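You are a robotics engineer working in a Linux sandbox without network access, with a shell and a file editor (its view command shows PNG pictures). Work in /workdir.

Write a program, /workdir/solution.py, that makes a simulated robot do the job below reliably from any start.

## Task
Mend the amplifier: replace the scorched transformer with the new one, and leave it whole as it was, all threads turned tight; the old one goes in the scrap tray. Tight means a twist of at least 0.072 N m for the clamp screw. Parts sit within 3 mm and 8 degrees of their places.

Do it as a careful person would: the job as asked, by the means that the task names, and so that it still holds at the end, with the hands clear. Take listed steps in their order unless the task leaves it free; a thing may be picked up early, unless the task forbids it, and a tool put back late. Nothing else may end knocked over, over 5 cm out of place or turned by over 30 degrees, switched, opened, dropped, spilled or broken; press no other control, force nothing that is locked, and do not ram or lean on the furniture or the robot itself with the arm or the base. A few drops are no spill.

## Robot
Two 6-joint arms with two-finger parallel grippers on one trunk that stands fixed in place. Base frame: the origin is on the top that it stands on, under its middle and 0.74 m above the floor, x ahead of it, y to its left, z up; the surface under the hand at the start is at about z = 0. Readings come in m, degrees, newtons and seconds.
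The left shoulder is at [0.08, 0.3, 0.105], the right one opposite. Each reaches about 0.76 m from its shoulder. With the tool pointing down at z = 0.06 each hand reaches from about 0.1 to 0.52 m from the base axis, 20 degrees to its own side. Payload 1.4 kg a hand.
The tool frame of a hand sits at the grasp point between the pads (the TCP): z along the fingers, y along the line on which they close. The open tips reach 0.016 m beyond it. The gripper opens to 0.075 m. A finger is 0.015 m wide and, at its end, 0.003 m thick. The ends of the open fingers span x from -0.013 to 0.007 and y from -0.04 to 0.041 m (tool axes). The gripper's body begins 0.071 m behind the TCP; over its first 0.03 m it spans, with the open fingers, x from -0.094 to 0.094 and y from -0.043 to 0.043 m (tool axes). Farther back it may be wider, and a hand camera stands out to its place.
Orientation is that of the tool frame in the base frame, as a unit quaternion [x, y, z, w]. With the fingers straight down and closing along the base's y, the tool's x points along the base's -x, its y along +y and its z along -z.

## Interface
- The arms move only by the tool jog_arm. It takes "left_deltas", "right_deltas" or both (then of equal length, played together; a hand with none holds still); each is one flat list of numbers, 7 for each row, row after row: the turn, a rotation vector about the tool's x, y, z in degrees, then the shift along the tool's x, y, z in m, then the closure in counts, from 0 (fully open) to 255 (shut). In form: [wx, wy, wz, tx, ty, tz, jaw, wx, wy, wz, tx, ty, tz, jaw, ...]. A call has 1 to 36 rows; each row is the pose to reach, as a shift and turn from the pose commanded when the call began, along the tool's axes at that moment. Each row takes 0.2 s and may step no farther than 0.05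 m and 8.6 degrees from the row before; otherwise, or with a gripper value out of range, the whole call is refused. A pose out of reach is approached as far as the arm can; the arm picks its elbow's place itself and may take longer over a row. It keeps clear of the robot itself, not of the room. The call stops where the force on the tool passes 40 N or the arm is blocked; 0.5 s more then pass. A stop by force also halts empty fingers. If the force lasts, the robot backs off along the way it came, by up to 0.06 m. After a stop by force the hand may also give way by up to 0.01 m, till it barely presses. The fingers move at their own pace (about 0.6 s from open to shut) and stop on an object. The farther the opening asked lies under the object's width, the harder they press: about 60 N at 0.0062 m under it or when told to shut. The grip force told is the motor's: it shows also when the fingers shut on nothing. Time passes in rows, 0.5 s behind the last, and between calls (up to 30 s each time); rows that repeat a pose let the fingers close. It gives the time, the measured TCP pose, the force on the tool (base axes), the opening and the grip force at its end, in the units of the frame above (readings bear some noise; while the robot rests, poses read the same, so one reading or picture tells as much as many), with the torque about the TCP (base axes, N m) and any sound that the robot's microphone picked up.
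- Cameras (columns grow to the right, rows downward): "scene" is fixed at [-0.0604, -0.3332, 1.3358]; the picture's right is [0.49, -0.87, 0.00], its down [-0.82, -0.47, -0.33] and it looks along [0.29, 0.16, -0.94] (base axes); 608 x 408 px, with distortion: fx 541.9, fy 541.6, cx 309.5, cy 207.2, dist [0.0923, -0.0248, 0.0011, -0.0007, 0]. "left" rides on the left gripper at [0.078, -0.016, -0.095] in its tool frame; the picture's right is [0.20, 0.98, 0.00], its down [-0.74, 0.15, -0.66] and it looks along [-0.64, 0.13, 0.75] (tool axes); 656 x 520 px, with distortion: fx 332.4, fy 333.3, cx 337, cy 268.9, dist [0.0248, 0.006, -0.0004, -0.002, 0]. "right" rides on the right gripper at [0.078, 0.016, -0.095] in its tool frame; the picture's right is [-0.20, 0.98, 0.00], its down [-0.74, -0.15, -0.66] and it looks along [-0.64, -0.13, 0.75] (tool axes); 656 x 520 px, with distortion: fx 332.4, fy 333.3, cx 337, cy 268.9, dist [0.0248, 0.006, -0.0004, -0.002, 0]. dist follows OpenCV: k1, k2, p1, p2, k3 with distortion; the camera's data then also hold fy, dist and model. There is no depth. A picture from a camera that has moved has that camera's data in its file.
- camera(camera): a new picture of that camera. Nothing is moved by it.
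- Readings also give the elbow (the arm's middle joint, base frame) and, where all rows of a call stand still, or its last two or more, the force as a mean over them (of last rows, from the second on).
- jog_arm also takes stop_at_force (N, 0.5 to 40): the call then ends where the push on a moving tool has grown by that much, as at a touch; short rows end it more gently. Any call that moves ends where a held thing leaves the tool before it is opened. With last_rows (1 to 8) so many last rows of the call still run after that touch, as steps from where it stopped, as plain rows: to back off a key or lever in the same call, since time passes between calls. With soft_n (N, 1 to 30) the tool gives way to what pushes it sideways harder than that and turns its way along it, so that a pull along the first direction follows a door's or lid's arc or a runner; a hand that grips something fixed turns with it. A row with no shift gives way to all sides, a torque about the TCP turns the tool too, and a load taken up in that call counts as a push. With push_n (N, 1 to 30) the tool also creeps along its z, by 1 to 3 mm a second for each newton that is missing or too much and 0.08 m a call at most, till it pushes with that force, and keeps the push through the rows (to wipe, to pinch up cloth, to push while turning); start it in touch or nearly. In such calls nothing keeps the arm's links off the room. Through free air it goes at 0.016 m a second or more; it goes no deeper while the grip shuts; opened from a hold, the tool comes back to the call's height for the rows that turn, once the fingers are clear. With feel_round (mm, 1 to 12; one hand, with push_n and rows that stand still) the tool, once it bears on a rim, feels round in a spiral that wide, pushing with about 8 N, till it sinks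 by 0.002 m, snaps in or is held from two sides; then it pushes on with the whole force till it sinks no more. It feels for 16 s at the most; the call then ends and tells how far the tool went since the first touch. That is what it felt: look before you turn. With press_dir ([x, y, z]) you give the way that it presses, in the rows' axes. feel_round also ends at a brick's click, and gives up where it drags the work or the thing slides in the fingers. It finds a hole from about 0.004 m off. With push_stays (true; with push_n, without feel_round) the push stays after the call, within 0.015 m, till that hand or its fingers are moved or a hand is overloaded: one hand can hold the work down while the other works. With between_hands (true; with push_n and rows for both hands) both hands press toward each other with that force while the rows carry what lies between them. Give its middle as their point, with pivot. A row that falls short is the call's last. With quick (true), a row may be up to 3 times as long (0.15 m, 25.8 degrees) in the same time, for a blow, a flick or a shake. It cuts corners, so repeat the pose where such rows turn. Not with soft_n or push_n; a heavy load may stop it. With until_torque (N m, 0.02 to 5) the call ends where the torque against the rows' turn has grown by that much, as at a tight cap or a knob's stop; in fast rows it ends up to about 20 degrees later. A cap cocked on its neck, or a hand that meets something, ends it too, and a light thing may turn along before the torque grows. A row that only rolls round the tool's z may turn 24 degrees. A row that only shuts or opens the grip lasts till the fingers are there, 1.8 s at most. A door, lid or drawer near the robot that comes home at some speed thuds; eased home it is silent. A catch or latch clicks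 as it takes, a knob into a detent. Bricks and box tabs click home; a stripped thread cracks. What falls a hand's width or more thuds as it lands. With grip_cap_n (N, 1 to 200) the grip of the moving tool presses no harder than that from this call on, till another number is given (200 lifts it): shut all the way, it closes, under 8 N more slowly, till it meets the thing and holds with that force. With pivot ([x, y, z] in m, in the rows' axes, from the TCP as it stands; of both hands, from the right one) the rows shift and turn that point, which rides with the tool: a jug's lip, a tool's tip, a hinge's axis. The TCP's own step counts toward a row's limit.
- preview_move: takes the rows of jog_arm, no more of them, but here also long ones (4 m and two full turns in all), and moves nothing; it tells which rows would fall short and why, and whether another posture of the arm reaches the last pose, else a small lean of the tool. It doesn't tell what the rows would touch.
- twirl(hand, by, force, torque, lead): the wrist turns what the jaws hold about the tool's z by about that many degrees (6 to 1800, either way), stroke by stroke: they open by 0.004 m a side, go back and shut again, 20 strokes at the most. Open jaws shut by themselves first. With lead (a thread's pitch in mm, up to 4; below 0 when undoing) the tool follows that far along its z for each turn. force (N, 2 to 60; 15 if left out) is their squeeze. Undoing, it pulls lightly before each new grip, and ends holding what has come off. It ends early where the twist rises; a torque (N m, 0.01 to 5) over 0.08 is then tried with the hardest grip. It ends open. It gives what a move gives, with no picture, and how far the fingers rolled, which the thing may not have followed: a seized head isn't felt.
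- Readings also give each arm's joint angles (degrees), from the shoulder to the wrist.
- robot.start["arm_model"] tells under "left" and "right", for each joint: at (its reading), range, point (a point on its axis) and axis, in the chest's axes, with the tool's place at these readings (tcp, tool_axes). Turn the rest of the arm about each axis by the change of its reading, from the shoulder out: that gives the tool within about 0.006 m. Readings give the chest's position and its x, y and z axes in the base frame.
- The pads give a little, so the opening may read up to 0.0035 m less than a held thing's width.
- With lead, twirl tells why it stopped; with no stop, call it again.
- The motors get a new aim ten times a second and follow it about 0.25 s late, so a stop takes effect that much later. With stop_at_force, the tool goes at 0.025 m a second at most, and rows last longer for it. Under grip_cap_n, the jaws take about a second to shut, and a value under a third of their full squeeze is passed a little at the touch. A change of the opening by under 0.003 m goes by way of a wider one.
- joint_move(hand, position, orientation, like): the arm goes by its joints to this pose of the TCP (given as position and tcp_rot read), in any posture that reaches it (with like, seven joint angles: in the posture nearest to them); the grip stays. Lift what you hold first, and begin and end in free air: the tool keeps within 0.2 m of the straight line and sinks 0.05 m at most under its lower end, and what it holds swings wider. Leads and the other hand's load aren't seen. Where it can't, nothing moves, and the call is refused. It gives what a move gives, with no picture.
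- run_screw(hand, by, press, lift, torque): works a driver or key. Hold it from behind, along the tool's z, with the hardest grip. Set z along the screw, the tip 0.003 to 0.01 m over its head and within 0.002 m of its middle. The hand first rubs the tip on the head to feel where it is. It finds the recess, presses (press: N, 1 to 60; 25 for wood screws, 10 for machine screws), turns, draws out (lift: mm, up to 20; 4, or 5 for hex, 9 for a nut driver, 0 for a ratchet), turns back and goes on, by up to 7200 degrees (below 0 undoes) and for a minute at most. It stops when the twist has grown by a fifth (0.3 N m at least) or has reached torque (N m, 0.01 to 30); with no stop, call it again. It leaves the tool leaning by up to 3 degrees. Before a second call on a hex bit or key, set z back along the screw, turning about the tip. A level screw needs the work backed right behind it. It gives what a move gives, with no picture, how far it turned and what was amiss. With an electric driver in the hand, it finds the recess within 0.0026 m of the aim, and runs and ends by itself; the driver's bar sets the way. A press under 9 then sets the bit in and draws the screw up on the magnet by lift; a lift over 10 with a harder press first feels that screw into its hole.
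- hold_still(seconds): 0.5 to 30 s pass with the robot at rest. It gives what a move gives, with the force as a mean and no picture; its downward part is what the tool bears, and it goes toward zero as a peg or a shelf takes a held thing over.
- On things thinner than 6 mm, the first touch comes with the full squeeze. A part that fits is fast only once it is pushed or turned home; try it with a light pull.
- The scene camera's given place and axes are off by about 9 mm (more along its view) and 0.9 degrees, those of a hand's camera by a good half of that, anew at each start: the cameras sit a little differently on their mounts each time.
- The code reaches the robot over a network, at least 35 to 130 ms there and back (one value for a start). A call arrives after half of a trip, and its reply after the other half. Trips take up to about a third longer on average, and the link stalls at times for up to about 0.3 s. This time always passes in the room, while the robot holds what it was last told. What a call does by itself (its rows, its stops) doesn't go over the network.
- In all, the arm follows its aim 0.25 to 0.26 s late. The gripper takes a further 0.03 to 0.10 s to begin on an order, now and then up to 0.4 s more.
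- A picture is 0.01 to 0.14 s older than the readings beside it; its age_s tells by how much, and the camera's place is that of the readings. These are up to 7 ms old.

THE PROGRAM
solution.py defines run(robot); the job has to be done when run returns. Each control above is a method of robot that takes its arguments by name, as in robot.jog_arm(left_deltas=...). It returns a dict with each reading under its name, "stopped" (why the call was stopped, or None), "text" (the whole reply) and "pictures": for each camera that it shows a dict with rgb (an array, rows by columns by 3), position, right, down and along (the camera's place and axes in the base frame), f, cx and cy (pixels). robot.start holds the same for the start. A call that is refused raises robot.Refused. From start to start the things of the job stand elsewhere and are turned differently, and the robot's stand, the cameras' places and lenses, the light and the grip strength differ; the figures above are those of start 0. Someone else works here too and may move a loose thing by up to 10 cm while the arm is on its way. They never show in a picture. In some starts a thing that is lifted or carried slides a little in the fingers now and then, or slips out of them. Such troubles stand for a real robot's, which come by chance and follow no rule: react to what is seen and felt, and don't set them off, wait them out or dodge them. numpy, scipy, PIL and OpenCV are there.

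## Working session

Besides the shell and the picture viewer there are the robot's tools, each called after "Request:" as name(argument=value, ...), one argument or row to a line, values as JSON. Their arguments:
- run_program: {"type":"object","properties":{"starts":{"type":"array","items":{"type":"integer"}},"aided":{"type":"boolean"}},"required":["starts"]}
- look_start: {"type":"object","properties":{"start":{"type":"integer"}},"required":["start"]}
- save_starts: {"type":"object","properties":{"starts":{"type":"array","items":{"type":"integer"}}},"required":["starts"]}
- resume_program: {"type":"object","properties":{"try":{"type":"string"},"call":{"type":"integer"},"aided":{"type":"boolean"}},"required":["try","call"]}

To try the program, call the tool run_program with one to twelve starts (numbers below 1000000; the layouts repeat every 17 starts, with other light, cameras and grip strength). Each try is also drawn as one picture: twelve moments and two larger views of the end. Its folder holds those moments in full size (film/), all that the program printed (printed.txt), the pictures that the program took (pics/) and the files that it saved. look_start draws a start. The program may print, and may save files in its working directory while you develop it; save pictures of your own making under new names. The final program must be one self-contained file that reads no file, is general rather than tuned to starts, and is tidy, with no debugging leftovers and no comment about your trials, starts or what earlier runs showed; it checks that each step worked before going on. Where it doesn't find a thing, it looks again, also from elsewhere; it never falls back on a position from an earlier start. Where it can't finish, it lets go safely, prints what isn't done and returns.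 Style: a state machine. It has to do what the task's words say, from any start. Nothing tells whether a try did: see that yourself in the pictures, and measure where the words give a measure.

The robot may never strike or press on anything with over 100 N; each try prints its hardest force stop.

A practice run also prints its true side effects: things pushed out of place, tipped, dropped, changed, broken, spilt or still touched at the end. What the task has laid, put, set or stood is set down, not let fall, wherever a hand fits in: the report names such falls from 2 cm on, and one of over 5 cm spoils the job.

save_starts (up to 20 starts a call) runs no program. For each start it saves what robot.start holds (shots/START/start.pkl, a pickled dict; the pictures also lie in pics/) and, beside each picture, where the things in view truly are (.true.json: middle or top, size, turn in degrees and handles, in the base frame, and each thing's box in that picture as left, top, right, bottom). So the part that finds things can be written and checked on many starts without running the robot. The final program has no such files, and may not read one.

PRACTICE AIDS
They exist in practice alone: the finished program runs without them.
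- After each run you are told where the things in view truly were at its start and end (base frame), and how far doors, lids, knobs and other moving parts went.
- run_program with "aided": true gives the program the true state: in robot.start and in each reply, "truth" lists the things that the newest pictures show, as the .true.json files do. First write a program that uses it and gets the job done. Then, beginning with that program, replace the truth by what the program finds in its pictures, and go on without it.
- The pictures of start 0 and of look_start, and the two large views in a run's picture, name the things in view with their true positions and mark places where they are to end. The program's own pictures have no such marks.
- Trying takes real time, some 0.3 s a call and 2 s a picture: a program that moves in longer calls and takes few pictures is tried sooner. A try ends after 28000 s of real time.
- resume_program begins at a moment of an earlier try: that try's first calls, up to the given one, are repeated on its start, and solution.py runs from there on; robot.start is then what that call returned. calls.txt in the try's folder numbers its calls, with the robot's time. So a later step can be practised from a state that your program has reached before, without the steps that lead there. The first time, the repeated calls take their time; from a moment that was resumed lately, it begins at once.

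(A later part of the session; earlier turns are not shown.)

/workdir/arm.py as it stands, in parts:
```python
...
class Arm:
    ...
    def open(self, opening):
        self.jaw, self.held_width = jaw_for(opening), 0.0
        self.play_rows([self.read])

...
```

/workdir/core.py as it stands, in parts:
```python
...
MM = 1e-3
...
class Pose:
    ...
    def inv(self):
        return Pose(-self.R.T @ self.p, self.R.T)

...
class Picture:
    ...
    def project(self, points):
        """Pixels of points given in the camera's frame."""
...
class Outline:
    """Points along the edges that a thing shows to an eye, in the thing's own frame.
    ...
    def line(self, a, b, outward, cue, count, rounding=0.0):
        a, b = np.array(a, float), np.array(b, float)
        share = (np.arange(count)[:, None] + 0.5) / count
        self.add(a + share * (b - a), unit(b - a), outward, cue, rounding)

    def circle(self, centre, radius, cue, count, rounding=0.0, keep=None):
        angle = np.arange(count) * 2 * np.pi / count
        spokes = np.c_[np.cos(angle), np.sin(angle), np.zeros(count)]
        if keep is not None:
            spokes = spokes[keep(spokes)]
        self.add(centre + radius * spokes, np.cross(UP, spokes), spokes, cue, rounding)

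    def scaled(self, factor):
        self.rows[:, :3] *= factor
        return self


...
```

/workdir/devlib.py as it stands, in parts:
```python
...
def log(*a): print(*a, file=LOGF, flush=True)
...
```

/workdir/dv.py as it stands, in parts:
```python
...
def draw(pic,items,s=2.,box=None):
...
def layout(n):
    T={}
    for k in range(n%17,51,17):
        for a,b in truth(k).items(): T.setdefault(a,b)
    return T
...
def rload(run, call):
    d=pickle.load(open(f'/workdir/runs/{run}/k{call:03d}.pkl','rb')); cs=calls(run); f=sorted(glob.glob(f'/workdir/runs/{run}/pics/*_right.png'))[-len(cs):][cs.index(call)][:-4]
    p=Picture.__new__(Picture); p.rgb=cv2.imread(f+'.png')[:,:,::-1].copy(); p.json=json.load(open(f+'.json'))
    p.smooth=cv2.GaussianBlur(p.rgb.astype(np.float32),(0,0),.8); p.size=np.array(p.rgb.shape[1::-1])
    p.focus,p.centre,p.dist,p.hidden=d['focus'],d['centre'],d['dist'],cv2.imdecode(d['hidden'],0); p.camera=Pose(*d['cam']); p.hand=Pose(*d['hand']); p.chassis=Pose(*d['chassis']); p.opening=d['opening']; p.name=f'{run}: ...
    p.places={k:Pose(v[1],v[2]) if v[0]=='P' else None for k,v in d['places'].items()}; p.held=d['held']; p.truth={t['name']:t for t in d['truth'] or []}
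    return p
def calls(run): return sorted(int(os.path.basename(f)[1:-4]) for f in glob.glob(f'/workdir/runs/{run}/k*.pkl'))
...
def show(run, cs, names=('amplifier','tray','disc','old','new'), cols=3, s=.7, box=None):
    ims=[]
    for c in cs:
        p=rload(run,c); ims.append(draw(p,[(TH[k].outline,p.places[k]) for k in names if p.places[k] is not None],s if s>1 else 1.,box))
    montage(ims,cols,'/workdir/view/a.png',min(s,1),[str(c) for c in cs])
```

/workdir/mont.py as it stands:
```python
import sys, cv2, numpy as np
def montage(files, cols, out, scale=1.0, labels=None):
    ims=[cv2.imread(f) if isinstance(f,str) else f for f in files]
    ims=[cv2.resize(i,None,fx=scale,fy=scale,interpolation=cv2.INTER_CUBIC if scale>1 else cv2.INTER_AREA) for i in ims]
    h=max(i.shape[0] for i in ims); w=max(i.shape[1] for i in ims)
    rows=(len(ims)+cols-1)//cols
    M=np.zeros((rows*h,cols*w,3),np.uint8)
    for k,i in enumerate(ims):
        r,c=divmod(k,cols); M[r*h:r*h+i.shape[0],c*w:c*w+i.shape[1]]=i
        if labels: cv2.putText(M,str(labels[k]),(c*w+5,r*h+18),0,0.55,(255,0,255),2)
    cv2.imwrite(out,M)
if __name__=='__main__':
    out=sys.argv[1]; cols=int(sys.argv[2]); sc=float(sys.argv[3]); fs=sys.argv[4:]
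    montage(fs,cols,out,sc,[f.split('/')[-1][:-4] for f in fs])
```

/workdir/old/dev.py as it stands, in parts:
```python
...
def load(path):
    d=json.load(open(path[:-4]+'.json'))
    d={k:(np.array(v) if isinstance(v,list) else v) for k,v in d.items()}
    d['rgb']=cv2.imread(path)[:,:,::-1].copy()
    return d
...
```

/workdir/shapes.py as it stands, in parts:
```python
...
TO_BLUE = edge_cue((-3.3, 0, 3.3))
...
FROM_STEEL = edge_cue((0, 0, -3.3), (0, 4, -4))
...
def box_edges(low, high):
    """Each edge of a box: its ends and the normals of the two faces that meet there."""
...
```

Request:
run_program(
  starts=[17,20,21,25,31,19],
  aided=true,
)

```text
start 17: the program ran to its end; ended at 473 s after 318 calls; force stops 0; side effects: none; picture: runs/023_start17/film.png
truly, at the start (base frame, m): amplifier chassis middle [0.282, -0.186, 0.031], turned -115.0 degrees; new transformer middle [0.473, -0.357, 0.022], turned 156.0 degrees; clamp disc middle [0.289, -0.151, 0.053], turned -115.0 degrees; scorched transformer middle [0.285, -0.159, 0.037], turned -115.0 degrees; yellow test lead middle [0.37, 0.27, 0.003]; red test lead middle [0.369, 0.38, 0.003]; yellow plug middle [0.246, 0.297, 0.007], turned -90.0 degrees; red plug middle [0.256, 0.353, 0.007], turned -90.0 degrees; yellow plug middle [0.246, 0.243, 0.007], turned -90.0 degrees; spares board middle [0.37, -0.46, 0.011], turned -90.0 degrees; red plug middle [0.256, 0.407, 0.007], turned -90.0 degrees; leaflet middle [0.63, -0.195, 0.133], turned -90.0 degrees; cross screwdriver middle [0.37, -0.522, 0.024], turned 0.0 degrees; scrap tray middle [0.337, 0.085, 0.015], turned -82.0 degrees; yellow polishing cloth middle [0.569, 0.56, 0.017], its own corners [[0.551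, 0.566, 0.001], [0.525, 0.49, 0.001], [0.629, 0.551, 0.001], [0.66, 0.613, 0.001]], 22% lying open; blue test lead middle [0.369, -0.66, 0.003]
truly, at the end (base frame, m): amplifier chassis middle [0.282, -0.186, 0.031], turned -115.0 degrees; new transformer middle [0.285, -0.16, 0.037], turned -116.0 degrees; clamp disc middle [0.289, -0.151, 0.053], turned -116.0 degrees; clamp screw middle [0.289, -0.151, 0.052], turned -21.0 degrees; scorched transformer middle [0.303, 0.084, 0.019], turned -111.0 degrees; red test lead middle [0.369, 0.38, 0.003]; red plug middle [0.256, 0.407, 0.007], turned -90.0 degrees; red plug middle [0.256, 0.353, 0.007], turned -90.0 degrees; yellow plug middle [0.246, 0.297, 0.007], turned -90.0 degrees; yellow test lead middle [0.37, 0.27, 0.003]; spares board middle [0.37, -0.46, 0.011], turned -90.0 degrees; yellow plug middle [0.246, 0.243, 0.007], turned -90.0 degrees; cross screwdriver middle [0.37, -0.522, 0.024], turned 0.0 degrees; yellow polishing cloth middle [0.569, 0.56, 0.017], its own corners [[0.551, 0.566, 0.001], [0.525, 0.49, 0.001], [0.629, 0.551, 0.001], [0.66, 0.613, 0.001]], 22% lying open; drive drum middle [0.08, -0.495, 0.013], turned -86.0 degrees; leaflet middle [0.636, -0.196, 0.133], turned -89.0 degrees
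The amplifier is mended.

start 20: the program ran to its end; ended at 521 s after 350 calls; force stops 0; side effects: none; picture: runs/023_start20/film.png
truly, at the start (base frame, m): amplifier chassis middle [0.358, -0.105, 0.031], turned -92.0 degrees; new transformer middle [0.37, -0.339, 0.02], turned 38.0 degrees; clamp disc middle [0.351, -0.07, 0.053], turned -92.0 degrees; clamp screw middle [0.351, -0.07, 0.052], turned -92.0 degrees; scorched transformer middle [0.351, -0.08, 0.037], turned -92.0 degrees; scrap top [0.277, 0.143, 0.004], turned -88.0 degrees; yellow test lead middle [0.32, 0.32, 0.003]; red test lead middle [0.319, 0.43, 0.003]; spares board middle [0.295, -0.45, 0.011], turned -92.0 degrees; yellow plug middle [0.196, 0.293, 0.007], turned -90.0 degrees; scrap tray middle [0.277, 0.143, 0.015], turned -88.0 degrees; yellow plug middle [0.196, 0.347, 0.007], turned -90.0 degrees; cross screwdriver middle [0.293, -0.512, 0.024], turned -2.0 degrees; leaflet middle [0.579, -0.099, 0.133], turned -94.0 degrees; yellow polishing cloth middle [0.519, 0.61, 0.017], its own corners [[0.501, 0.616, 0.001], [0.475, 0.54, 0.001], [0.579, 0.601, 0.001], [0.61, 0.663, 0.001]], 22% lying open; blue plug middle [0.196, -0.583, 0.007], turned -90.0 degrees
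truly, at the end (base frame, m): amplifier chassis middle [0.358, -0.105, 0.031], turned -92.0 degrees; new transformer middle [0.351, -0.08, 0.037], turned -92.0 degrees; clamp disc middle [0.352, -0.07, 0.053], turned -92.0 degrees; clamp screw middle [0.351, -0.07, 0.052], turned 7.0 degrees; scorched transformer middle [0.317, 0.136, 0.019], turned -100.0 degrees; scrap top [0.277, 0.143, 0.004], turned -88.0 degrees; red test lead middle [0.319, 0.43, 0.003]; yellow test lead middle [0.32, 0.32, 0.003]; yellow plug middle [0.196, 0.347, 0.007], turned -90.0 degrees; spares board middle [0.295, -0.45, 0.011], turned -92.0 degrees; yellow plug middle [0.196, 0.293, 0.007], turned -90.0 degrees; cross screwdriver middle [0.293, -0.512, 0.024], turned -2.0 degrees; yellow polishing cloth middle [0.519, 0.61, 0.017], its own corners [[0.501, 0.616, 0.001], [0.475, 0.54, 0.001], [0.579, 0.601, 0.001], [0.61, 0.663, 0.001]], 22% lying open; scrap tray middle [0.277, 0.143, 0.015], turned -88.0 degrees; drive drum middle [0.03, -0.445, 0.013], turned -86.0 degrees; leaflet middle [0.579, -0.099, 0.133], turned -94.0 degrees
While trying to turn the clamp screw tight: the hand doesn't get where it should.
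The amplifier is mended.

start 21: the program ran to its end; ended at 474 s after 324 calls; force stops 0; side effects: none; picture: runs/023_start21/film.png
truly, at the start (base frame, m): amplifier chassis middle [0.268, -0.073, 0.031], turned -43.0 degrees; new transformer middle [0.412, -0.305, 0.024], turned 11.0 degrees; clamp disc middle [0.237, -0.055, 0.053], turned -43.0 degrees; scorched transformer middle [0.244, -0.061, 0.037], turned -43.0 degrees; scrap top [0.365, 0.206, 0.004], turned -99.0 degrees; spares board middle [0.371, -0.352, 0.011], turned -95.0 degrees; yellow test lead middle [0.37, 0.37, 0.003]; scrap tray middle [0.365, 0.206, 0.015], turned -99.0 degrees; cross screwdriver middle [0.366, -0.414, 0.024], turned -5.0 degrees; yellow plug middle [0.246, 0.343, 0.007], turned -90.0 degrees; yellow plug middle [0.246, 0.397, 0.007], turned -90.0 degrees; red test lead middle [0.369, 0.48, 0.003]; red plug middle [0.256, 0.453, 0.007], turned -90.0 degrees; red plug middle [0.256, 0.507, 0.007], turned -90.0 degrees; blue test lead middle [0.369, -0.56, 0.003]; blue plug middle [0.246, -0.533, 0.007], turned -90.0 degrees
truly, at the end (base frame, m): amplifier chassis middle [0.268, -0.073, 0.031], turned -43.0 degrees; new transformer middle [0.244, -0.062, 0.037], turned -43.0 degrees; clamp disc middle [0.237, -0.055, 0.053], turned -44.0 degrees; scorched transformer middle [0.326, 0.196, 0.019], turned -106.0 degrees; scrap top [0.365, 0.206, 0.004], turned -99.0 degrees; yellow test lead middle [0.37, 0.37, 0.003]; red test lead middle [0.369, 0.48, 0.003]; yellow plug middle [0.246, 0.397, 0.007], turned -90.0 degrees; spares board middle [0.371, -0.352, 0.011], turned -95.0 degrees; red plug middle [0.256, 0.453, 0.007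], turned -90.0 degrees; yellow plug middle [0.246, 0.343, 0.007], turned -90.0 degrees; cross screwdriver middle [0.366, -0.414, 0.024], turned -5.0 degrees; red plug middle [0.256, 0.507, 0.007], turned -90.0 degrees; scrap tray middle [0.365, 0.206, 0.015], turned -99.0 degrees; blue plug middle [0.246, -0.533, 0.007], turned -90.0 degrees; drive drum middle [0.08, -0.395, 0.013], turned -86.0 degrees
The amplifier is mended.

start 25: the program ran to its end; ended at 377 s after 279 calls; force stops 0; side effects: none; picture: runs/023_start25/film.png
truly, at the start (base frame, m): amplifier chassis middle [0.283, -0.192, 0.031], turned -74.0 degrees; new transformer middle [0.466, -0.236, 0.015], turned 68.0 degrees; clamp disc middle [0.266, -0.16, 0.053], turned -74.0 degrees; scorched transformer middle [0.269, -0.17, 0.037], turned -74.0 degrees; yellow test lead middle [0.37, 0.27, 0.003]; red test lead middle [0.369, 0.38, 0.003]; yellow plug middle [0.246, 0.297, 0.007], turned -90.0 degrees; red plug middle [0.256, 0.353, 0.007], turned -90.0 degrees; yellow plug middle [0.246, 0.243, 0.007], turned -90.0 degrees; spares board middle [0.373, -0.46, 0.011], turned -88.0 degrees; red plug middle [0.256, 0.407, 0.007], turned -90.0 degrees; scrap tray middle [0.35, 0.09, 0.015], turned -107.0 degrees; cross screwdriver middle [0.375, -0.522, 0.024], turned 2.0 degrees; leaflet middle [0.637, -0.193, 0.133], turned -91.0 degrees; yellow polishing cloth middle [0.569, 0.56, 0.017], its own corners [[0.551, 0.566, 0.001], [0.525, 0.49, 0.001], [0.629, 0.551, 0.001], [0.66, 0.613, 0.001]], 22% lying open; blue test lead middle [0.369, -0.66, 0.003]
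truly, at the end (base frame, m): amplifier chassis middle [0.283, -0.192, 0.031], turned -74.0 degrees; new transformer middle [0.467, -0.241, 0.015], turned 68.0 degrees; clamp disc middle [0.21, -0.112, 0.029], turned -74.0 degrees; scorched transformer middle [0.331, 0.102, 0.019], turned -112.0 degrees; red test lead middle [0.369, 0.38, 0.003]; red plug middle [0.256, 0.407, 0.007], turned -90.0 degrees; red plug middle [0.256, 0.353, 0.007], turned -90.0 degrees; yellow plug middle [0.246, 0.297, 0.007], turned -90.0 degrees; yellow test lead middle [0.37, 0.27, 0.003]; spares board middle [0.373, -0.46, 0.011], turned -88.0 degrees; yellow plug middle [0.246, 0.243, 0.007], turned -90.0 degrees; cross screwdriver middle [0.375, -0.522, 0.024], turned 2.0 degrees; yellow polishing cloth middle [0.569, 0.56, 0.017], its own corners [[0.551, 0.566, 0.001], [0.525, 0.49, 0.001], [0.629, 0.551, 0.001], [0.66, 0.613, 0.001]], 22% lying open; leaflet middle [0.637, -0.193, 0.133], turned -91.0 degrees; drive drum middle [0.08, -0.495, 0.013], turned -86.0 degrees; scrap tray middle [0.35, 0.09, 0.015], turned -107.0 degrees
While trying to plug the new transformer in: the hand doesn't get where it should.
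While trying to plug the new transformer in: the hand doesn't get where it should.
While trying to plug the new transformer in: the hand doesn't get where it should.
While trying to plug the new transformer in: the hand doesn't get where it should.
While trying to plug the new transformer in: the amplifier is not to be seen.
While trying to plug the new transformer in: the hand doesn't get where it should.
While trying to plug the new transformer in: the hand doesn't get where it should.
Not done: plug the new transformer in; pick the clamp disc up again; put the clamp disc back; turn the clamp screw tight.

start 31: the program ran to its end; ended at 515 s after 335 calls; force stops 0; side effects: none; picture: runs/023_start31/film.png
truly, at the start (base frame, m): amplifier chassis middle [0.235, -0.146, 0.031], turned -84.0 degrees; new transformer middle [0.414, -0.293, 0.018], turned 93.0 degrees; clamp disc middle [0.223, -0.112, 0.053], turned -84.0 degrees; clamp screw middle [0.223, -0.112, 0.052], turned -84.0 degrees; scorched transformer middle [0.224, -0.122, 0.037], turned -84.0 degrees; scrap top [0.299, 0.094, 0.004], turned -88.0 degrees; yellow test lead middle [0.32, 0.32, 0.003]; red test lead middle [0.319, 0.43, 0.003]; spares board middle [0.305, -0.428, 0.011], turned -86.0 degrees; yellow plug middle [0.196, 0.293, 0.007], turned -90.0 degrees; yellow plug middle [0.196, 0.347, 0.007], turned -90.0 degrees; cross screwdriver middle [0.309, -0.49, 0.024], turned 4.0 degrees; leaflet middle [0.566, -0.108, 0.133], turned -90.0 degrees; scrap tray middle [0.299, 0.094, 0.015], turned -88.0 degrees; blue test lead middle [0.319, -0.61, 0.003]; yellow polishing cloth middle [0.519, 0.61, 0.017], its own corners [[0.501, 0.616, 0.001],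 [0.475, 0.54, 0.001], [0.579, 0.601, 0.001], [0.61, 0.663, 0.001]], 22% lying open
truly, at the end (base frame, m): amplifier chassis middle [0.235, -0.146, 0.031], turned -84.0 degrees; new transformer middle [0.224, -0.122, 0.037], turned -84.0 degrees; clamp disc middle [0.222, -0.113, 0.053], turned -86.0 degrees; clamp screw middle [0.223, -0.112, 0.052], turned 8.0 degrees; scorched transformer middle [0.274, 0.098, 0.019], turned -105.0 degrees; scrap top [0.299, 0.094, 0.004], turned -88.0 degrees; red test lead middle [0.319, 0.43, 0.003]; yellow test lead middle [0.32, 0.32, 0.003]; red plug middle [0.206, 0.403, 0.007], turned -90.0 degrees; spares board middle [0.305, -0.428, 0.011], turned -86.0 degrees; yellow plug middle [0.196, 0.347, 0.007], turned -90.0 degrees; yellow plug middle [0.196, 0.293, 0.007], turned -90.0 degrees; cross screwdriver middle [0.309, -0.49, 0.024], turned 4.0 degrees; yellow polishing cloth middle [0.519, 0.61, 0.017], its own corners [[0.501, 0.616, 0.001], [0.475, 0.54, 0.001], [0.579, 0.601, 0.001], [0.61, 0.663, 0.001]], 22% lying open; leaflet middle [0.566, -0.108, 0.133], turned -90.0 degrees; blue plug middle [0.196, -0.583, 0.007], turned -90.0 degrees
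The amplifier is mended.

start 19: the program ran to its end; ended at 497 s after 324 calls; force stops 0; side effects: none; picture: runs/023_start19/film.png
truly, at the start (base frame, m): amplifier chassis middle [0.286, -0.178, 0.031], turned -110.0 degrees; new transformer middle [0.383, -0.405, 0.024], turned 23.0 degrees; clamp disc middle [0.291, -0.143, 0.053], turned -110.0 degrees; scorched transformer middle [0.288, -0.152, 0.037], turned -110.0 degrees; scrap top [0.369, 0.107, 0.004], turned -116.0 degrees; yellow test lead middle [0.37, 0.27, 0.003]; red test lead middle [0.369, 0.38, 0.003]; yellow plug middle [0.246, 0.297, 0.007], turned -90.0 degrees; red plug middle [0.256, 0.353, 0.007], turned -90.0 degrees; yellow plug middle [0.246, 0.243, 0.007], turned -90.0 degrees; red plug middle [0.256, 0.407, 0.007], turned -90.0 degrees; spares board middle [0.344, -0.461, 0.011], turned -85.0 degrees; scrap tray middle [0.369, 0.107, 0.015], turned -116.0 degrees; leaflet middle [0.623, -0.167, 0.133], turned -92.0 degrees; cross screwdriver middle [0.35, -0.523, 0.024], turned 5.0 degrees; yellow polishing cloth middle [0.569, 0.56, 0.017], its own corners [[0.551, 0.566, 0.001], [0.525, 0.49, 0.001], [0.629, 0.551, 0.001], [0.66, 0.613, 0.001]], 22% lying open
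truly, at the end (base frame, m): amplifier chassis middle [0.286, -0.178, 0.031], turned -110.0 degrees; new transformer middle [0.288, -0.151, 0.037], turned -110.0 degrees; clamp disc middle [0.291, -0.143, 0.053], turned -110.0 degrees; clamp screw middle [0.291, -0.143, 0.052], turned -10.0 degrees; scorched transformer middle [0.389, 0.09, 0.019], turned -112.0 degrees; scrap top [0.369, 0.107, 0.004], turned -116.0 degrees; red test lead middle [0.369, 0.38, 0.003]; red plug middle [0.256, 0.407, 0.007], turned -90.0 degrees; red plug middle [0.256, 0.353, 0.007], turned -90.0 degrees; yellow plug middle [0.246, 0.297, 0.007], turned -90.0 degrees; yellow test lead middle [0.37, 0.27, 0.003]; spares board middle [0.344, -0.461, 0.011], turned -85.0 degrees; yellow plug middle [0.246, 0.243, 0.007], turned -90.0 degrees; cross screwdriver middle [0.35, -0.523, 0.024], turned 5.0 degrees; yellow polishing cloth middle [0.569, 0.56, 0.017], its own corners [[0.551, 0.566, 0.001], [0.525, 0.49, 0.001], [0.629, 0.551, 0.001], [0.66, 0.613, 0.001]], 22% lying open; drive drum middle [0.08, -0.495, 0.013], turned -86.0 degrees
The amplifier is mended.
```

```bash
cd /workdir; ./sec 023_start25 LIFT_NEW XXX 300 | head -60
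```

```text
== LIFT_NEW call 152 17:29:28
 153 t229 rows 4 F [-1.8 -4. -2.1] Tz -0.01 w 69.6 0.0 
 154 t233 rows 18 F [5. 0.4 1.9] Tz 0.06 w 69.6 0.0 
 L155 tip [134.7 120.5 134.5] amp 75/75 [1.8 -0.5 -1.9 -0.3 -0.1 0.1] | new 125/133 [-5.3 5.7 -1.1 0.7 0.5 2.2] TRUE [466. -236. 15.] 0 68.0
grasp (-165, 0)
grasp (-165, 0)
 156 t238 rows 17 F [3.5 0.2 1.] Tz 0.01 w 69.6 0.1 
 157 t239 rows 1 F [-1.5 0.2 -1.] Tz 0.02 w 73.4 0.0 
 L158 tip [134.4 165. 86.7] amp 133/173 [-0.6 -1. -1.9 -0.4 0.4 -0.] | new 118/130 [-1.3 -1.3 0.3 -3.1 -1.4 -0.1] TRUE [466. -236. 15.] 0 68.0
 159 t242 rows 7 s15 F [2.8 -0.6 0.8] Tz 0.02 w 73.4 0.0 
 L160 tip [135.7 164.9 40.2] amp - | new 119/129 [-0.3 0.9 0.9 0.4 -0.1 -0.1] TRUE [466. -236. 15.] 0 68.0
 161 t244 rows 6 s15 F [1. -0.4 1.1] Tz -0.01 w 73.4 0.1 
 L162 tip [136.2 165.9 7.6] amp - | new 112/122 [-0.6 0 -0.3 0.6 -0.1 -0.2] TRUE [466. -236. 15.] 0 68.0
 163 t246 rows 1 {'grip_cap_n': 40} F [-1.5 -0.3 0.5] Tz -0.02 w 57.4 33.8 
 L164 tip [136. 165.5 6.9] new 117/128 [1.5 -0.3 0.6 -0.1 -0.1 -0.] | amp - HELD in [0.6 -0.3 23.9] at [135.6 165.4 -0.3 0.9 141.7] TRUE [467. -236. 15.] 0 68.0
 165 t249 rows 8 F [-1.3 -0.6 -5.5] Tz -0.04 w 57.4 34.2 
== SEAT_NEW call 165 17:30:01
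 166 t250 rows 4 F [-5.8 -0.5 -5.8] Tz 0.02 w 57.4 34.4 
 167 t258 rows 34 F [2.7 1.4 -2.3] Tz -0.05 w 57.4 34.5 
 L168 tip [-2.3 -0.5 92.3] new 97/129 [0.2 -0.3 0.3 -0.3 -0.9 -0.] | amp 65/68 [1.4 0.9 1. 0.4 0.3 -0.1] HELD in [0.9 -0.2 23.6] at [-1.6 0 85.4 0.7 -0.5] TRUE [268. -167. 99.] 0 -74.0
 169 t260 rows 5 s15 F [1.4 0.6 -1.9] Tz 0.04 w 57.4 34.2 
 L170 tip [6.7 0.3 61.9] new 102/129 [0. 0.5 -0.4 0.7 -0.1 -0.3] | amp 57/76 [-2.1 6.6 0.3 0.2 0.4 0.1] HELD in [0.5 -0.5 23.9] at [6.9 0.9 54.7 0.9 -0.1] TRUE [270. -169. 69.] 0 -74.0
 171 t262 rows 3 s15 F [-0.2 -1.2 -3.5] Tz 0.03 w 57.4 34.0 
 L172 tip [-0.7 -0.2 61.2] new 96/129 [0. 0 0 -0.1 0 -0.] | amp 56/61 [0.5 -0.1 -0.2 0.1 0 0.1] HELD in [0.6 -0.5 23.9] at [-0.4 0.3 54. 0.3 -0.1] TRUE [267. -162. 68.] 1 -74.0
 173 t263 rows 4 s15 F [0. -2.4 -2.3] Tz 0.05 w 57.4 39.5 stopped in row 3 (right hand): the force on the tool changed by as muc
 L174 tip [-1. -1.7 51.5] new 81/128 [-0.5 0.2 -0.9 1.5 1.7 0.4] | amp 52/72 [-0.1 -0.3 0.4 0.1 0 -0.3] HELD in [0.1 -0.2 24.8] at [-1.1 -1.8 43.4 2.6 0.5] TRUE [265. -162. 60.] 5 -73.0
 175 t265 rows 3 s15 F [-2.1 -1.3 -2.5] Tz 0.01 w 57.4 34.5 stopped in row 3 (right hand): the force on the tool changed by as muc
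 L176 tip [-2.8 -3.4 50.5] new - | amp 55/72 [2.7 -5.4 0.2 -0.7 3.6 -0.1] HELD in [0.1 -0.2 24.8] at [-2.8 -3.2 42.3 1.2 0.3] TRUE [266. -164. 60.] 8 -74.0
 177 t266 rows 3 s15 F [1.7 1.3 -1.] Tz 0.0 w 57.4 35.0 stopped in row 3 (right hand): the force on the tool changed by as muc
 L178 tip [-4.7 -3.9 48.5] new 89/123 [1.9 -2.9 2.7 -10.8 -6.6 -0.5] | amp 59/69 [0.3 -3.4 0.3 0.6 -1. -0.] HELD in [3.6 -0.3 22.2] at [-1.2 -2.7 43.1 11.8 -0.4] TRUE [266. -164. 59.] 12 -74.0
 179 t268 rows 4 s15 F [1.6 2.8 -2.8] Tz -0.03 w 57.4 34.2 
 L180 tip [0.1 -2.3 39.8] new 85/127 [-0.1 0 0. -0.5 0.3 0.] | amp 46/56 [0.7 3.9 0.4 -0.6 3.2 0.4] HELD in [3.5 -0.2 22.2] at [2.4 -1.5 33.8 0.7 -0.2] TRUE [269. -169. 48.] 2 -74.0
!! TROUBLE the hand doesn't get where it should ['seat_new:955', 'insert:1175', 'settle:1126']
== SEAT_NEW call 180 17:30:43
 181 t270 rows 5 F [0.8 -0.4 -5.1] Tz 0.01 w 57.4 34.8 
 182 t271 rows 3 F [2.1 0.5 -3.1] Tz 0.01 w 57.4 34.4 
 L183 tip [-1.7 -1.2 93.] new 103/127 [0. -0.3 0.2 0.1 -0.1 0.3] | amp 71/74 [0.8 -1.9 0.2 0.5 -0.9 0.3] HELD in [3.7 -0.1 21.9] at [0.8 -0.5 87.1 0.3 0.] TRUE [269. -168. 101.] 1 -74.0
 184 t274 rows 6 s15 F [-0.1 0.3 -2.9] Tz -0.03 w 57.4 34.8 
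 L185 tip [-2.7 -1.4 61.] new 98/127 [-0.2 0.5 -0.4 0.4 0.5 -0.5] | amp 61/61 [-0.2 -2.8 0.4 0.5 -1. -0.] HELD in [3.2 -0.2 22.4] at [-0.8 -0.7 54.7 0.8 -0.4] TRUE [268. -167. 69.] 1 -74.0
 186 t276 rows 4 s15 F [-0.4 -1.2 -1.5] Tz 0.0 w 57.4 34.5 
 L187 tip [-0.1 -1.8 40.5] new 87/127 [0.2 -0.4 0.3 -1.1 -0.8 0.5] | amp 46/59 [1.3 1. 0.8 -0.6 3.2 0.] HELD in [3.6 -0.2 22.] at [2.4 -0.9 34.6 1.7 0.4] TRUE [269. -169. 49.] 1 -74.0
 188 t277 rows 2 s15 F [0.8 1.9 -3.2] Tz -0.04 w 57.4 34.7 
 L189 tip [0.3 -2.1 39.5] new 82/123 [0.1 0.2 0 0.5 -0.2 -0.1] | amp 46/59 [2.2 0 0.7 -0.7 2.9 0.1] HELD in [3.5 -0.3 22.] at [2.6 -1.2 33.6 0.8 -0.2] TRUE [269. -169. 47.] 1 -74.0
 190 t278 rows 2 s15 F [-2.7 -2.3 -4.5] Tz 0.0 w 57.4 34.7 
 L191 tip [0.1 -2.3 39.8] new 85/127 [-0.1 -0.1 -0.1 -0.3 0.4 -0.] | amp 46/57 [2.7 -0.1 0.5 -0.6 3. 0.1] HELD in [3.5 -0.2 22.1] at [2.3 -1.5 33.8 0.7 -0.1] TRUE [269. -169. 48.] 2 -74.0
 192 t280 rows 2 s15 F [1.3 -0.8 -3.3] Tz -0.05 w 57.4 34.5 
 L193 tip [0.5 -2.4 39.9] new 88/127 [0. -0.1 0.1 -0.1 -0.1 0.1] | amp 46/56 [2. -0.3 0.7 -0.6 2.9 0.1] HELD in [3.6 -0.2 22.] at [2.8 -1.6 34. 0.7 -0.2] TRUE [269. -169. 48.] 2 -74.0
!! TROUBLE the hand doesn't get where it should ['seat_new:955', 'insert:1175', 'settle:1126']
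== SEAT_NEW call 193 17:31:10
 194 t282 rows 5 F [2.3 1.4 -4.1] Tz 0.01 w 57.4 34.1 
 195 t283 rows 3 F [2.6 1.6 -2.3] Tz -0.02 w 57.4 34.7 
 L196 tip [-5.3 -2.3 91.] new 104/127 [-0.2 0.2 -0.1 0 0.3 -0.] | amp 70/73 [1.8 -4.5 0.6 0.4 -1. 0.1] HELD in [3.4 -0.2 22.2] at [-3.4 -1.5 84.9 0.6 0.4] TRUE [267. -164. 99.] 1 -74.0
 197 t285 rows 5 s15 F [0.5 -0.1 -1.8] Tz 0.07 w 57.4 34.6 
 L198 tip [-2.1 -0.4 59.5] new 101/128 [-0.1 0.2 -0.2 0.9 0.5 -0.4] | amp 54/59 [-1.5 -1.3 0.1 0.3 -0.2 0.2] HELD in [3.2 -0.2 22.4] at [-0.3 0.3 53.2 1. -0.7] TRUE [270. -167. 67.] 1 -74.0
 199 t287 rows 4 s15 F [0.7 -1.2 -2.3] Tz 0.0 w 57.4 34.5 
 L200 tip [0.2 -1.7 40.5] new 93/127 [0.2 -0.4 0.4 -1.3 -1.1 0.6] | amp 49/62 [1.7 0.2 0.8 -0.6 3.1 -0.] HELD in [3.6 -0.2 22.] at [2.6 -0.8 34.6 1.8 0.9] TRUE [269. -169. 49.] 1 -73.0
 201 t289 rows 2 s15 F [0.9 1. -1.9] Tz -0.02 w 57.4 34.8 
 L202 tip [0.5 -2. 39.3] new 84/127 [0. 0 0 0.4 0.3 -0.3] | amp 47/57 [2.4 -0.1 0.6 -0.6 3.1 0.1] HELD in [3.6 -0.2 22.] at [2.8 -1.2 33.3 0.3 -0.5] TRUE [269. -169. 47.] 1 -74.0
 203 t290 rows 2 s15 F [1.7 -0.6 -2.3] Tz -0.01 w 57.4 34.4 
 L204 tip [0.4 -2.2 39.5] new 81/127 [0 0 0 0 0.1 -0.] | amp 47/57 [2.4 0.1 1. -0.5 3. 0.1] HELD in [3.6 -0.2 22.] at [2.7 -1.4 33.6 0.3 -0.5] TRUE [269. -169. 47.] 1 -74.0
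```

```bash
cd /workdir && ./sec 023_start17 LIFT_NEW RETAKE 260; python3 - <<'E'
from dv import *
for run in ('023_start17','023_start25'):
  last=None
  for c in calls(run):
    d=pickle.load(open(f'runs/{run}/k{c:03d}.pkl','rb'))
    t=[(t['centre'],t['yaw']) for t in d['truth'] or [] if t['name']=='leaflet']
    if t and t!=last: print(run,c,t); last=t
E
```

```text
== LIFT_NEW call 152 17:29:22
 153 t234 rows 3 F [1. 1.4 -2.5] Tz 0.0 w 69.6 0.1 
 154 t239 rows 21 F [3. -0.5 0.8] Tz -0.02 w 69.6 0.0 
 L155 tip [128.3 213.1 129.5] amp - | new 99/123 [5.4 1.8 -4.5 1.6 -0.6 -0.] TRUE [473. -357. 22.] 19 156.0
grasp (165, 0)
grasp (165, 0)
 156 t242 rows 8 F [-4.9 -0.1 -1.4] Tz 0.01 w 69.6 0.0 
 157 t243 rows 1 F [0.9 -0.2 -0.1] Tz 0.01 w 73.6 0.1 
 L158 tip [107.9 265.1 88.7] amp - | new 101/126 [2.5 -1.4 0 -1.3 -3.7 1.4] TRUE [473. -357. 22.] 19 156.0
 159 t246 rows 6 s15 F [-5. -1.5 -1.8] Tz 0.0 w 73.6 0.0 
 L160 tip [107.6 266.2 47.9] amp - | new 108/124 [-0.8 0.7 -0.1 -0.4 0.3 -0.2] TRUE [473. -357. 22.] 19 156.0
 161 t248 rows 6 s15 F [-8.2 0.6 2.3] Tz 0.13 w 73.3 0.1 
 L162 tip [110.2 264.5 18.2] amp - | new 102/124 [-1.3 0.2 -0.5 -0.7 0.9 -1.2] TRUE [473. -357. 22.] 19 156.0
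 163 t250 rows 2 s15 F [-3.3 -0.2 4.6] Tz 0.05 w 73.3 0.0 
 L164 tip [109.8 265.2 14.7] amp - | new 97/117 [-0.1 1.1 0.7 1.7 -0.5 0.3] TRUE [473. -357. 22.] 19 156.0
 165 t251 rows 1 {'grip_cap_n': 40} F [-3.1 0 0.9] Tz 0.02 w 57.3 37.8 
 L166 tip [109.7 265.4 12.3] new 109/122 [0.1 -0.7 2.5 0 -0.5 0.3] | amp - HELD in [0.1 0 20.4] at [110.7 265.8 9.5 18. -89.1] TRUE [473. -357. 22.] 19 156.0
 167 t254 rows 8 F [2.8 -0.4 -4.2] Tz 0.03 w 57.3 37.6 
== SEAT_NEW call 167 17:29:57
 168 t255 rows 3 F [-7.7 0 -5.7] Tz 0.04 w 57.3 37.8 
 169 t260 rows 19 F [2.3 1.9 -3.] Tz 0.01 w 57.3 37.7 
 L170 tip [-0.3 -1. 92.7] new 103/122 [0.5 -0.2 -0.1 -1.1 -1.8 -0.2] | amp 127/143 [-0.4 -1. 1. -0.1 0.3 -0.2] HELD in [0 -0.5 20.5] at [-0.2 -0.3 89.6 2.4 -0.1] TRUE [284. -158. 104.] 2 -116.0
 171 t262 rows 6 s15 F [1.8 0.4 -2.6] Tz 0.01 w 57.3 37.5 
 L172 tip [-0.6 0.3 58.7] new 92/110 [0.1 0.2 -0.1 0.4 0 0.3] | amp 117/128 [-1.1 0.2 0.5 -0.1 0.2 0.1] HELD in [-0.3 -0.4 20.6] at [-0.8 0.8 55.5 0.5 0.4] TRUE [286. -159. 70.] 0 -115.0
 173 t264 rows 2 s15 F [-2.6 -1.9 -3.8] Tz 0.01 w 57.3 37.6 
 L174 tip [-0.3 0.1 57.2] new 91/111 [0 0 0.1 0.1 -0.1 0.1] | amp 115/125 [-0.3 -0.1 -0.5 -0.1 0.2 0.] HELD in [-0.3 -0.4 20.5] at [-0.4 0.6 54. 0.3 0.4] TRUE [286. -159. 68.] 1 -115.0
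 175 t265 rows 2 s15 F [0.5 0.4 -2.9] Tz -0.03 w 57.3 37.5 
 L176 tip [0.1 -0.2 56.8] new 96/122 [-0.6 -0.1 0.3 0.5 2.2 -0.7] | amp 121/131 [-0.2 0.1 0.2 0 0.1 0.1] HELD in [0.2 0 20.2] at [0.3 -0.2 54. 2.2 -0.7] TRUE [285. -159. 68.] 1 -116.0
 177 t267 rows 4 s15 F [3.2 1.3 -3.1] Tz -0.01 w 57.3 37.5 
 L178 tip [0.4 -0.9 37.] new 83/122 [0.5 -0.2 -0.2 -1.3 -2.1 0.4] | amp 116/121 [-0.6 -0.3 0.4 0 0.2 -0.1] HELD in [0. -0.5 20.4] at [0.5 -0.3 33.9 2.6 0.1] TRUE [284. -159. 48.] 2 -115.0
 179 t268 rows 2 s15 F [-2.9 -0.9 -3.9] Tz 0.01 w 57.3 37.5 
 L180 tip [-0.1 0 37.9] new 85/111 [0 0 0 -0.1 0.2 -0.1] | amp 116/120 [-0.3 -0.2 0.4 0 0.1 0.] HELD in [0. -0.5 20.4] at [0. 0.4 34.8 0 -0.1] TRUE [286. -159. 49.] 0 -116.0
 181 t271 rows 10 s15 F [2.1 1.7 4.8] Tz 0.04 w 57.3 37.3 
 L182 tip [0.1 -0.1 26.2] new 86/111 [0.1 0.2 -0.1 0.4 0.2 0.1] | amp 112/115 [-0.1 0.1 -0.3 0 0.2 0.] HELD in [-0.2 -0.4 20.5] at [0 0.4 23. 0.3 -0.] TRUE [285. -160. 37.] 0 -116.0
 183 t273 rows 1 F [0.5 0.3 2.7] Tz -0.02 w 69.6 0.0 
 184 t274 rows 4 F [-2.6 -2.1 -0.6] Tz 0.04 w 69.6 0.1 
 L185 tip [3. -1.8 61.6] amp 147/156 [-0.3 0.5 0.1 0 0.2 0.1] | new 98/123 [0.6 0.4 -1. 0.7 -0.9 0.5] TRUE [285. -159. 37.] 0 -116.0
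023_start17 5 [([0.63, -0.195, 0.133], -90.0)]
023_start17 162 [([0.634, -0.196, 0.133], -89.0)]
023_start17 164 [([0.636, -0.196, 0.133], -89.0)]
023_start25 5 [([0.637, -0.193, 0.133], -91.0)]
```

```bash
cd /workdir && python3 - <<'E'
from dv import *
show('023_start25',[168,170,172,176,187,189],names=('amplifier',),cols=3,s=.8)
import shutil; shutil.copy('view/a.png','view/b.png')
show('023_start17',[155,158,160,162,170,178],names=('amplifier','new'),cols=3,s=.8)
E
```

```text
(no output)
```

View /workdir/view/b.png

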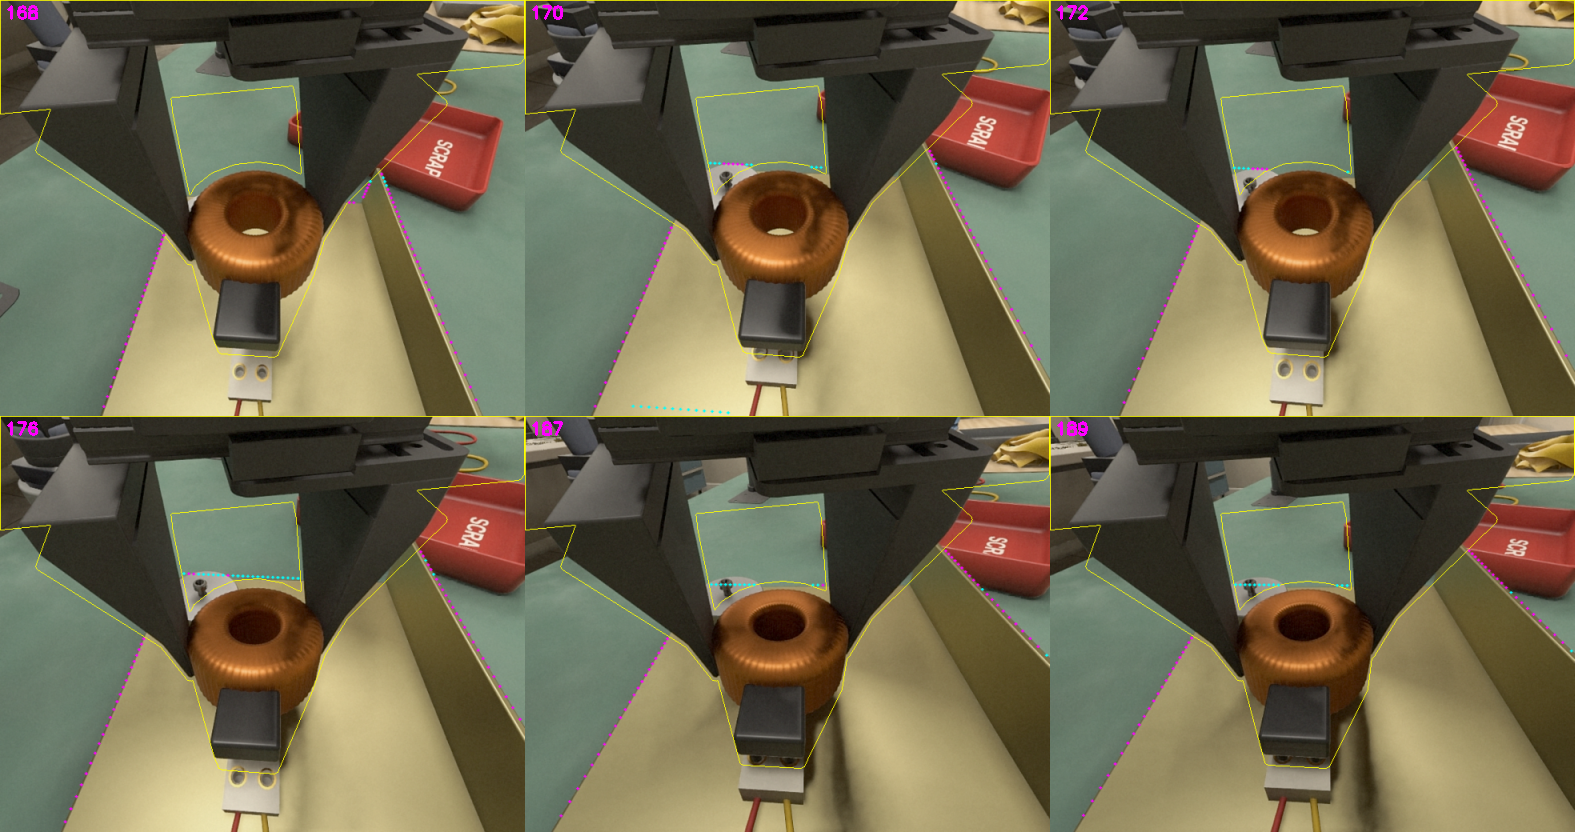

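View /workdir/view/a.png

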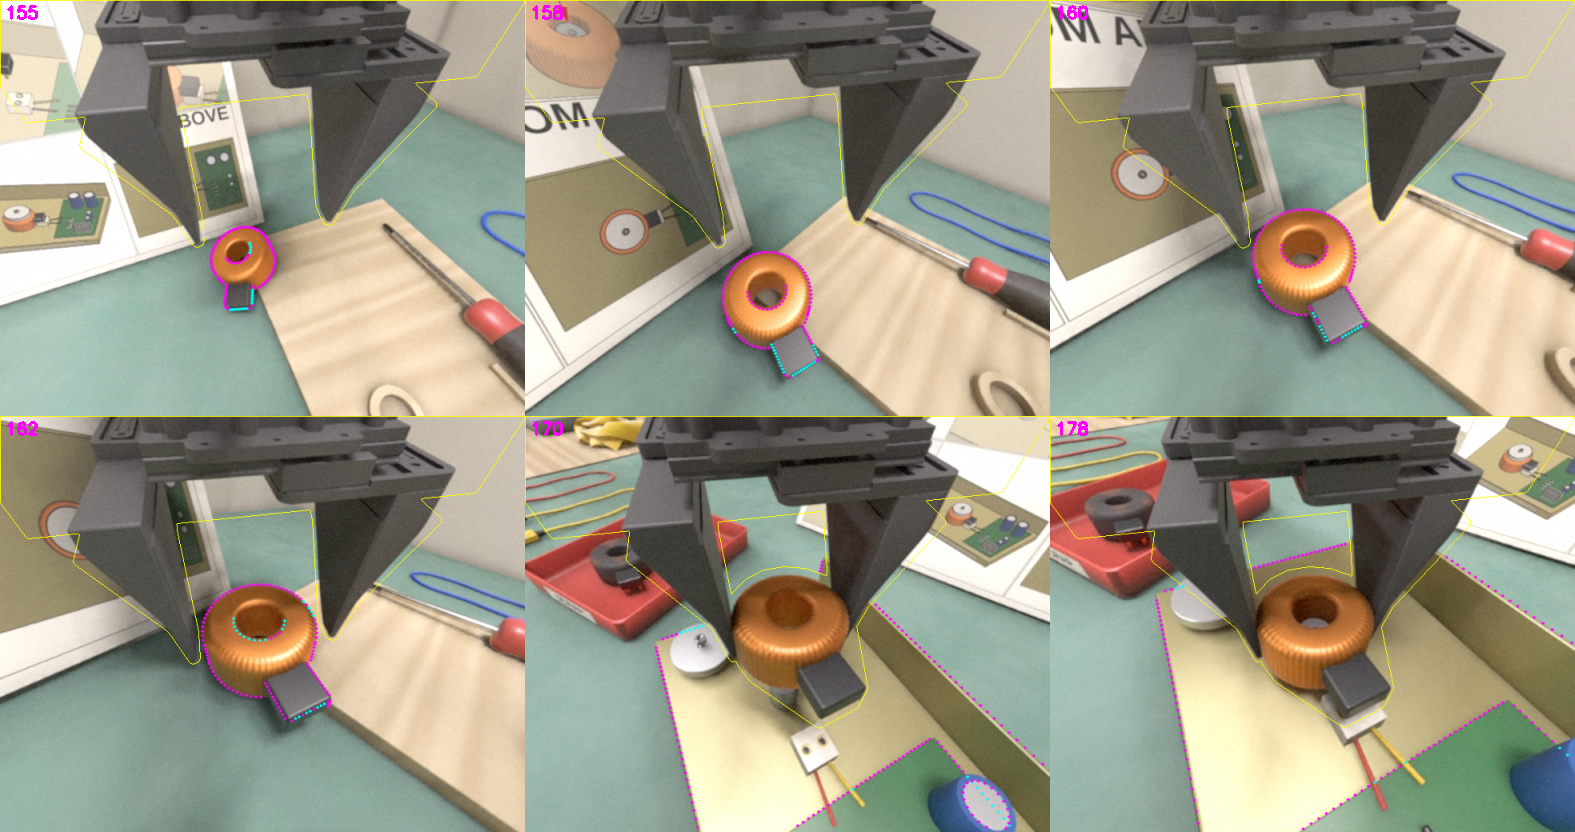

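```bash
cd /workdir && grep -B14 -A6 TROUBLE runs/023_start20/log.txt | sed "s/{'stop_at_force': 15}/s15/; s/  */ /g" | cut -c1-200; for r in 17 19 20 21 31; do echo $r $(grep "STROKE -" runs/023_start$r/log.txt | awk '{printf "%s ", substr($3,1,1)}'); done; grep -h -i "sound\|click\|thud\|crack" runs/023*/log.txt | cut -c1-200 | head; python3 - <<'E'
from dv import *
print(layout(0)['leaflet'])
E
```

```text
 278 t409 rows 1 {'grip_cap_n': 52} F [-1.2 -2. 0.1] Tz -0.01 w 7.8 51.6 
 279 t416 rows 24 {'until_torque': 0.10799999999999998} F [2.2 1.8 2.5] Tz 0.05 w 7.8 51.4 
 280 t417 rows 1 F [0.9 0.5 0.2] Tz 0.04 w 17.7 0.1 
STROKE -180 False [('disc', 0.053, -92.0), ('screw', 0.054, 87.0)]
 281 t420 rows 10 {'quick': True} F [5.1 4.6 1.4] Tz -0.03 w 17.7 0.1 
 L282 tip [-0.1 1.1 63.3] amp 128/136 [ 0.2 0.5 0.7 0.2 0.1 -0.1]
 283 t421 rows 2 s15 F [2.6 1.2 1.2] Tz 0.01 w 17.7 0.1 
 L284 tip [ 0. -0.2 60.1] amp 129/135 [-0.2 -0.2 -0.2 0.1 0. -0.1]
 285 t423 rows 2 s15 F [2.3 1.7 0.6] Tz -0.01 w 17.7 0.0 
 L286 tip [ 0. -0.2 60.2] amp 129/135 [-0.1 -0. -0. 0. 0. 0.1]
 287 t424 rows 2 s15 F [1.2 2.6 0.1] Tz 0.0 w 17.7 0.0 
 L288 tip [ 0. -0.2 60.2] amp 129/136 [0. 0. 0. 0. 0. 0.]
 289 t425 rows 2 s15 F [-1.8 -0.7 0.2] Tz 0.01 w 17.7 0.1 
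 L290 tip [-0.7 0.7 63.2] amp 127/134 [-0. 0. -0.3 -0. 0.1 -0.1]
!! TROUBLE the hand doesn't get where it should ['tighten:977', 'f:1301', 'stroke:1245', 'settle:1126']
== TIGHTEN call 290 17:36:33
 291 t426 rows 1 F [-1.2 -1.3 -0.7] Tz 0.03 w 17.7 0.1 
 292 t430 rows 14 s15 F [3.6 2.9 0.4] Tz 0.0 w 17.7 0.0 
 L293 tip [ 0.9 -0.9 70.7] amp 96/138 [-0.4 0.2 0.5 0.1 -0.1 -0. ]
 294 t432 rows 10 {'quick': True} F [4.4 3.5 1.1] Tz 0.02 w 17.7 0.1 
 L295 tip [-0.1 -0.2 70.4] amp 129/137 [ 0.1 0.7 0.5 0.2 0.1 -0. ]
17 F F F F F F F F F F T T F
19 F F F F F F F F F F T T F
20 F F F F F F F F F F T T F
21 F F F F F F F F F F T T F
31 F F F F F F F F F F T T F
{'name': 'leaflet', 'centre': [0.63, -0.195, 0.133], 'size': [0.42, 0.193, 0.265], 'yaw': -90.0, 'tilt': 0, 'foot_top_z': [0.0, 0.265], 'box': [305, 18, 506, 193]}
```

```bash
cd /workdir && python3 - <<'E'
from dv import *
def sock(eye):
    o=Outline(eye/MM)
    for a,b,n in box_edges(np.array([30.,-11,22]),np.array([53.,11,34])): o.line(a,b,n.sum(0),FROM_STEEL,10)
    for y in (-5,5): o.circle([40,y,34],3.3,TO_BLUE,12)
    return o.scaled(MM)
ims=[];names=[]
for run,c in (('023_start17',170),('023_start17',172),('023_start19',170),('023_start20',170),('023_start21',170),('023_start31',170),('016_start9',177),('016_start4',164)):
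    cs=calls(run); L=open(f'runs/{run}/log.txt').read()
    if run in('023_start19','023_start20','023_start21','023_start31'):
        k=int(L.split('== SEAT_NEW call ')[-1].split()[0]); c=[x for x in cs if x>k][1]
    p=rload(run,c); P=p.places['amplifier']; uv=p.project(p.camera.inv(P([.042,0,.03]))); u,v=p.size-1-uv
    v=min(v,455); ims.append(draw(p,[(sock,P)],3,(u-64,v-64,u+64,v+64))); names.append(f'{run[-2:]}:{c}')
montage(ims,4,'view/a.png',1,names)
E
```

```text
(no output)
```

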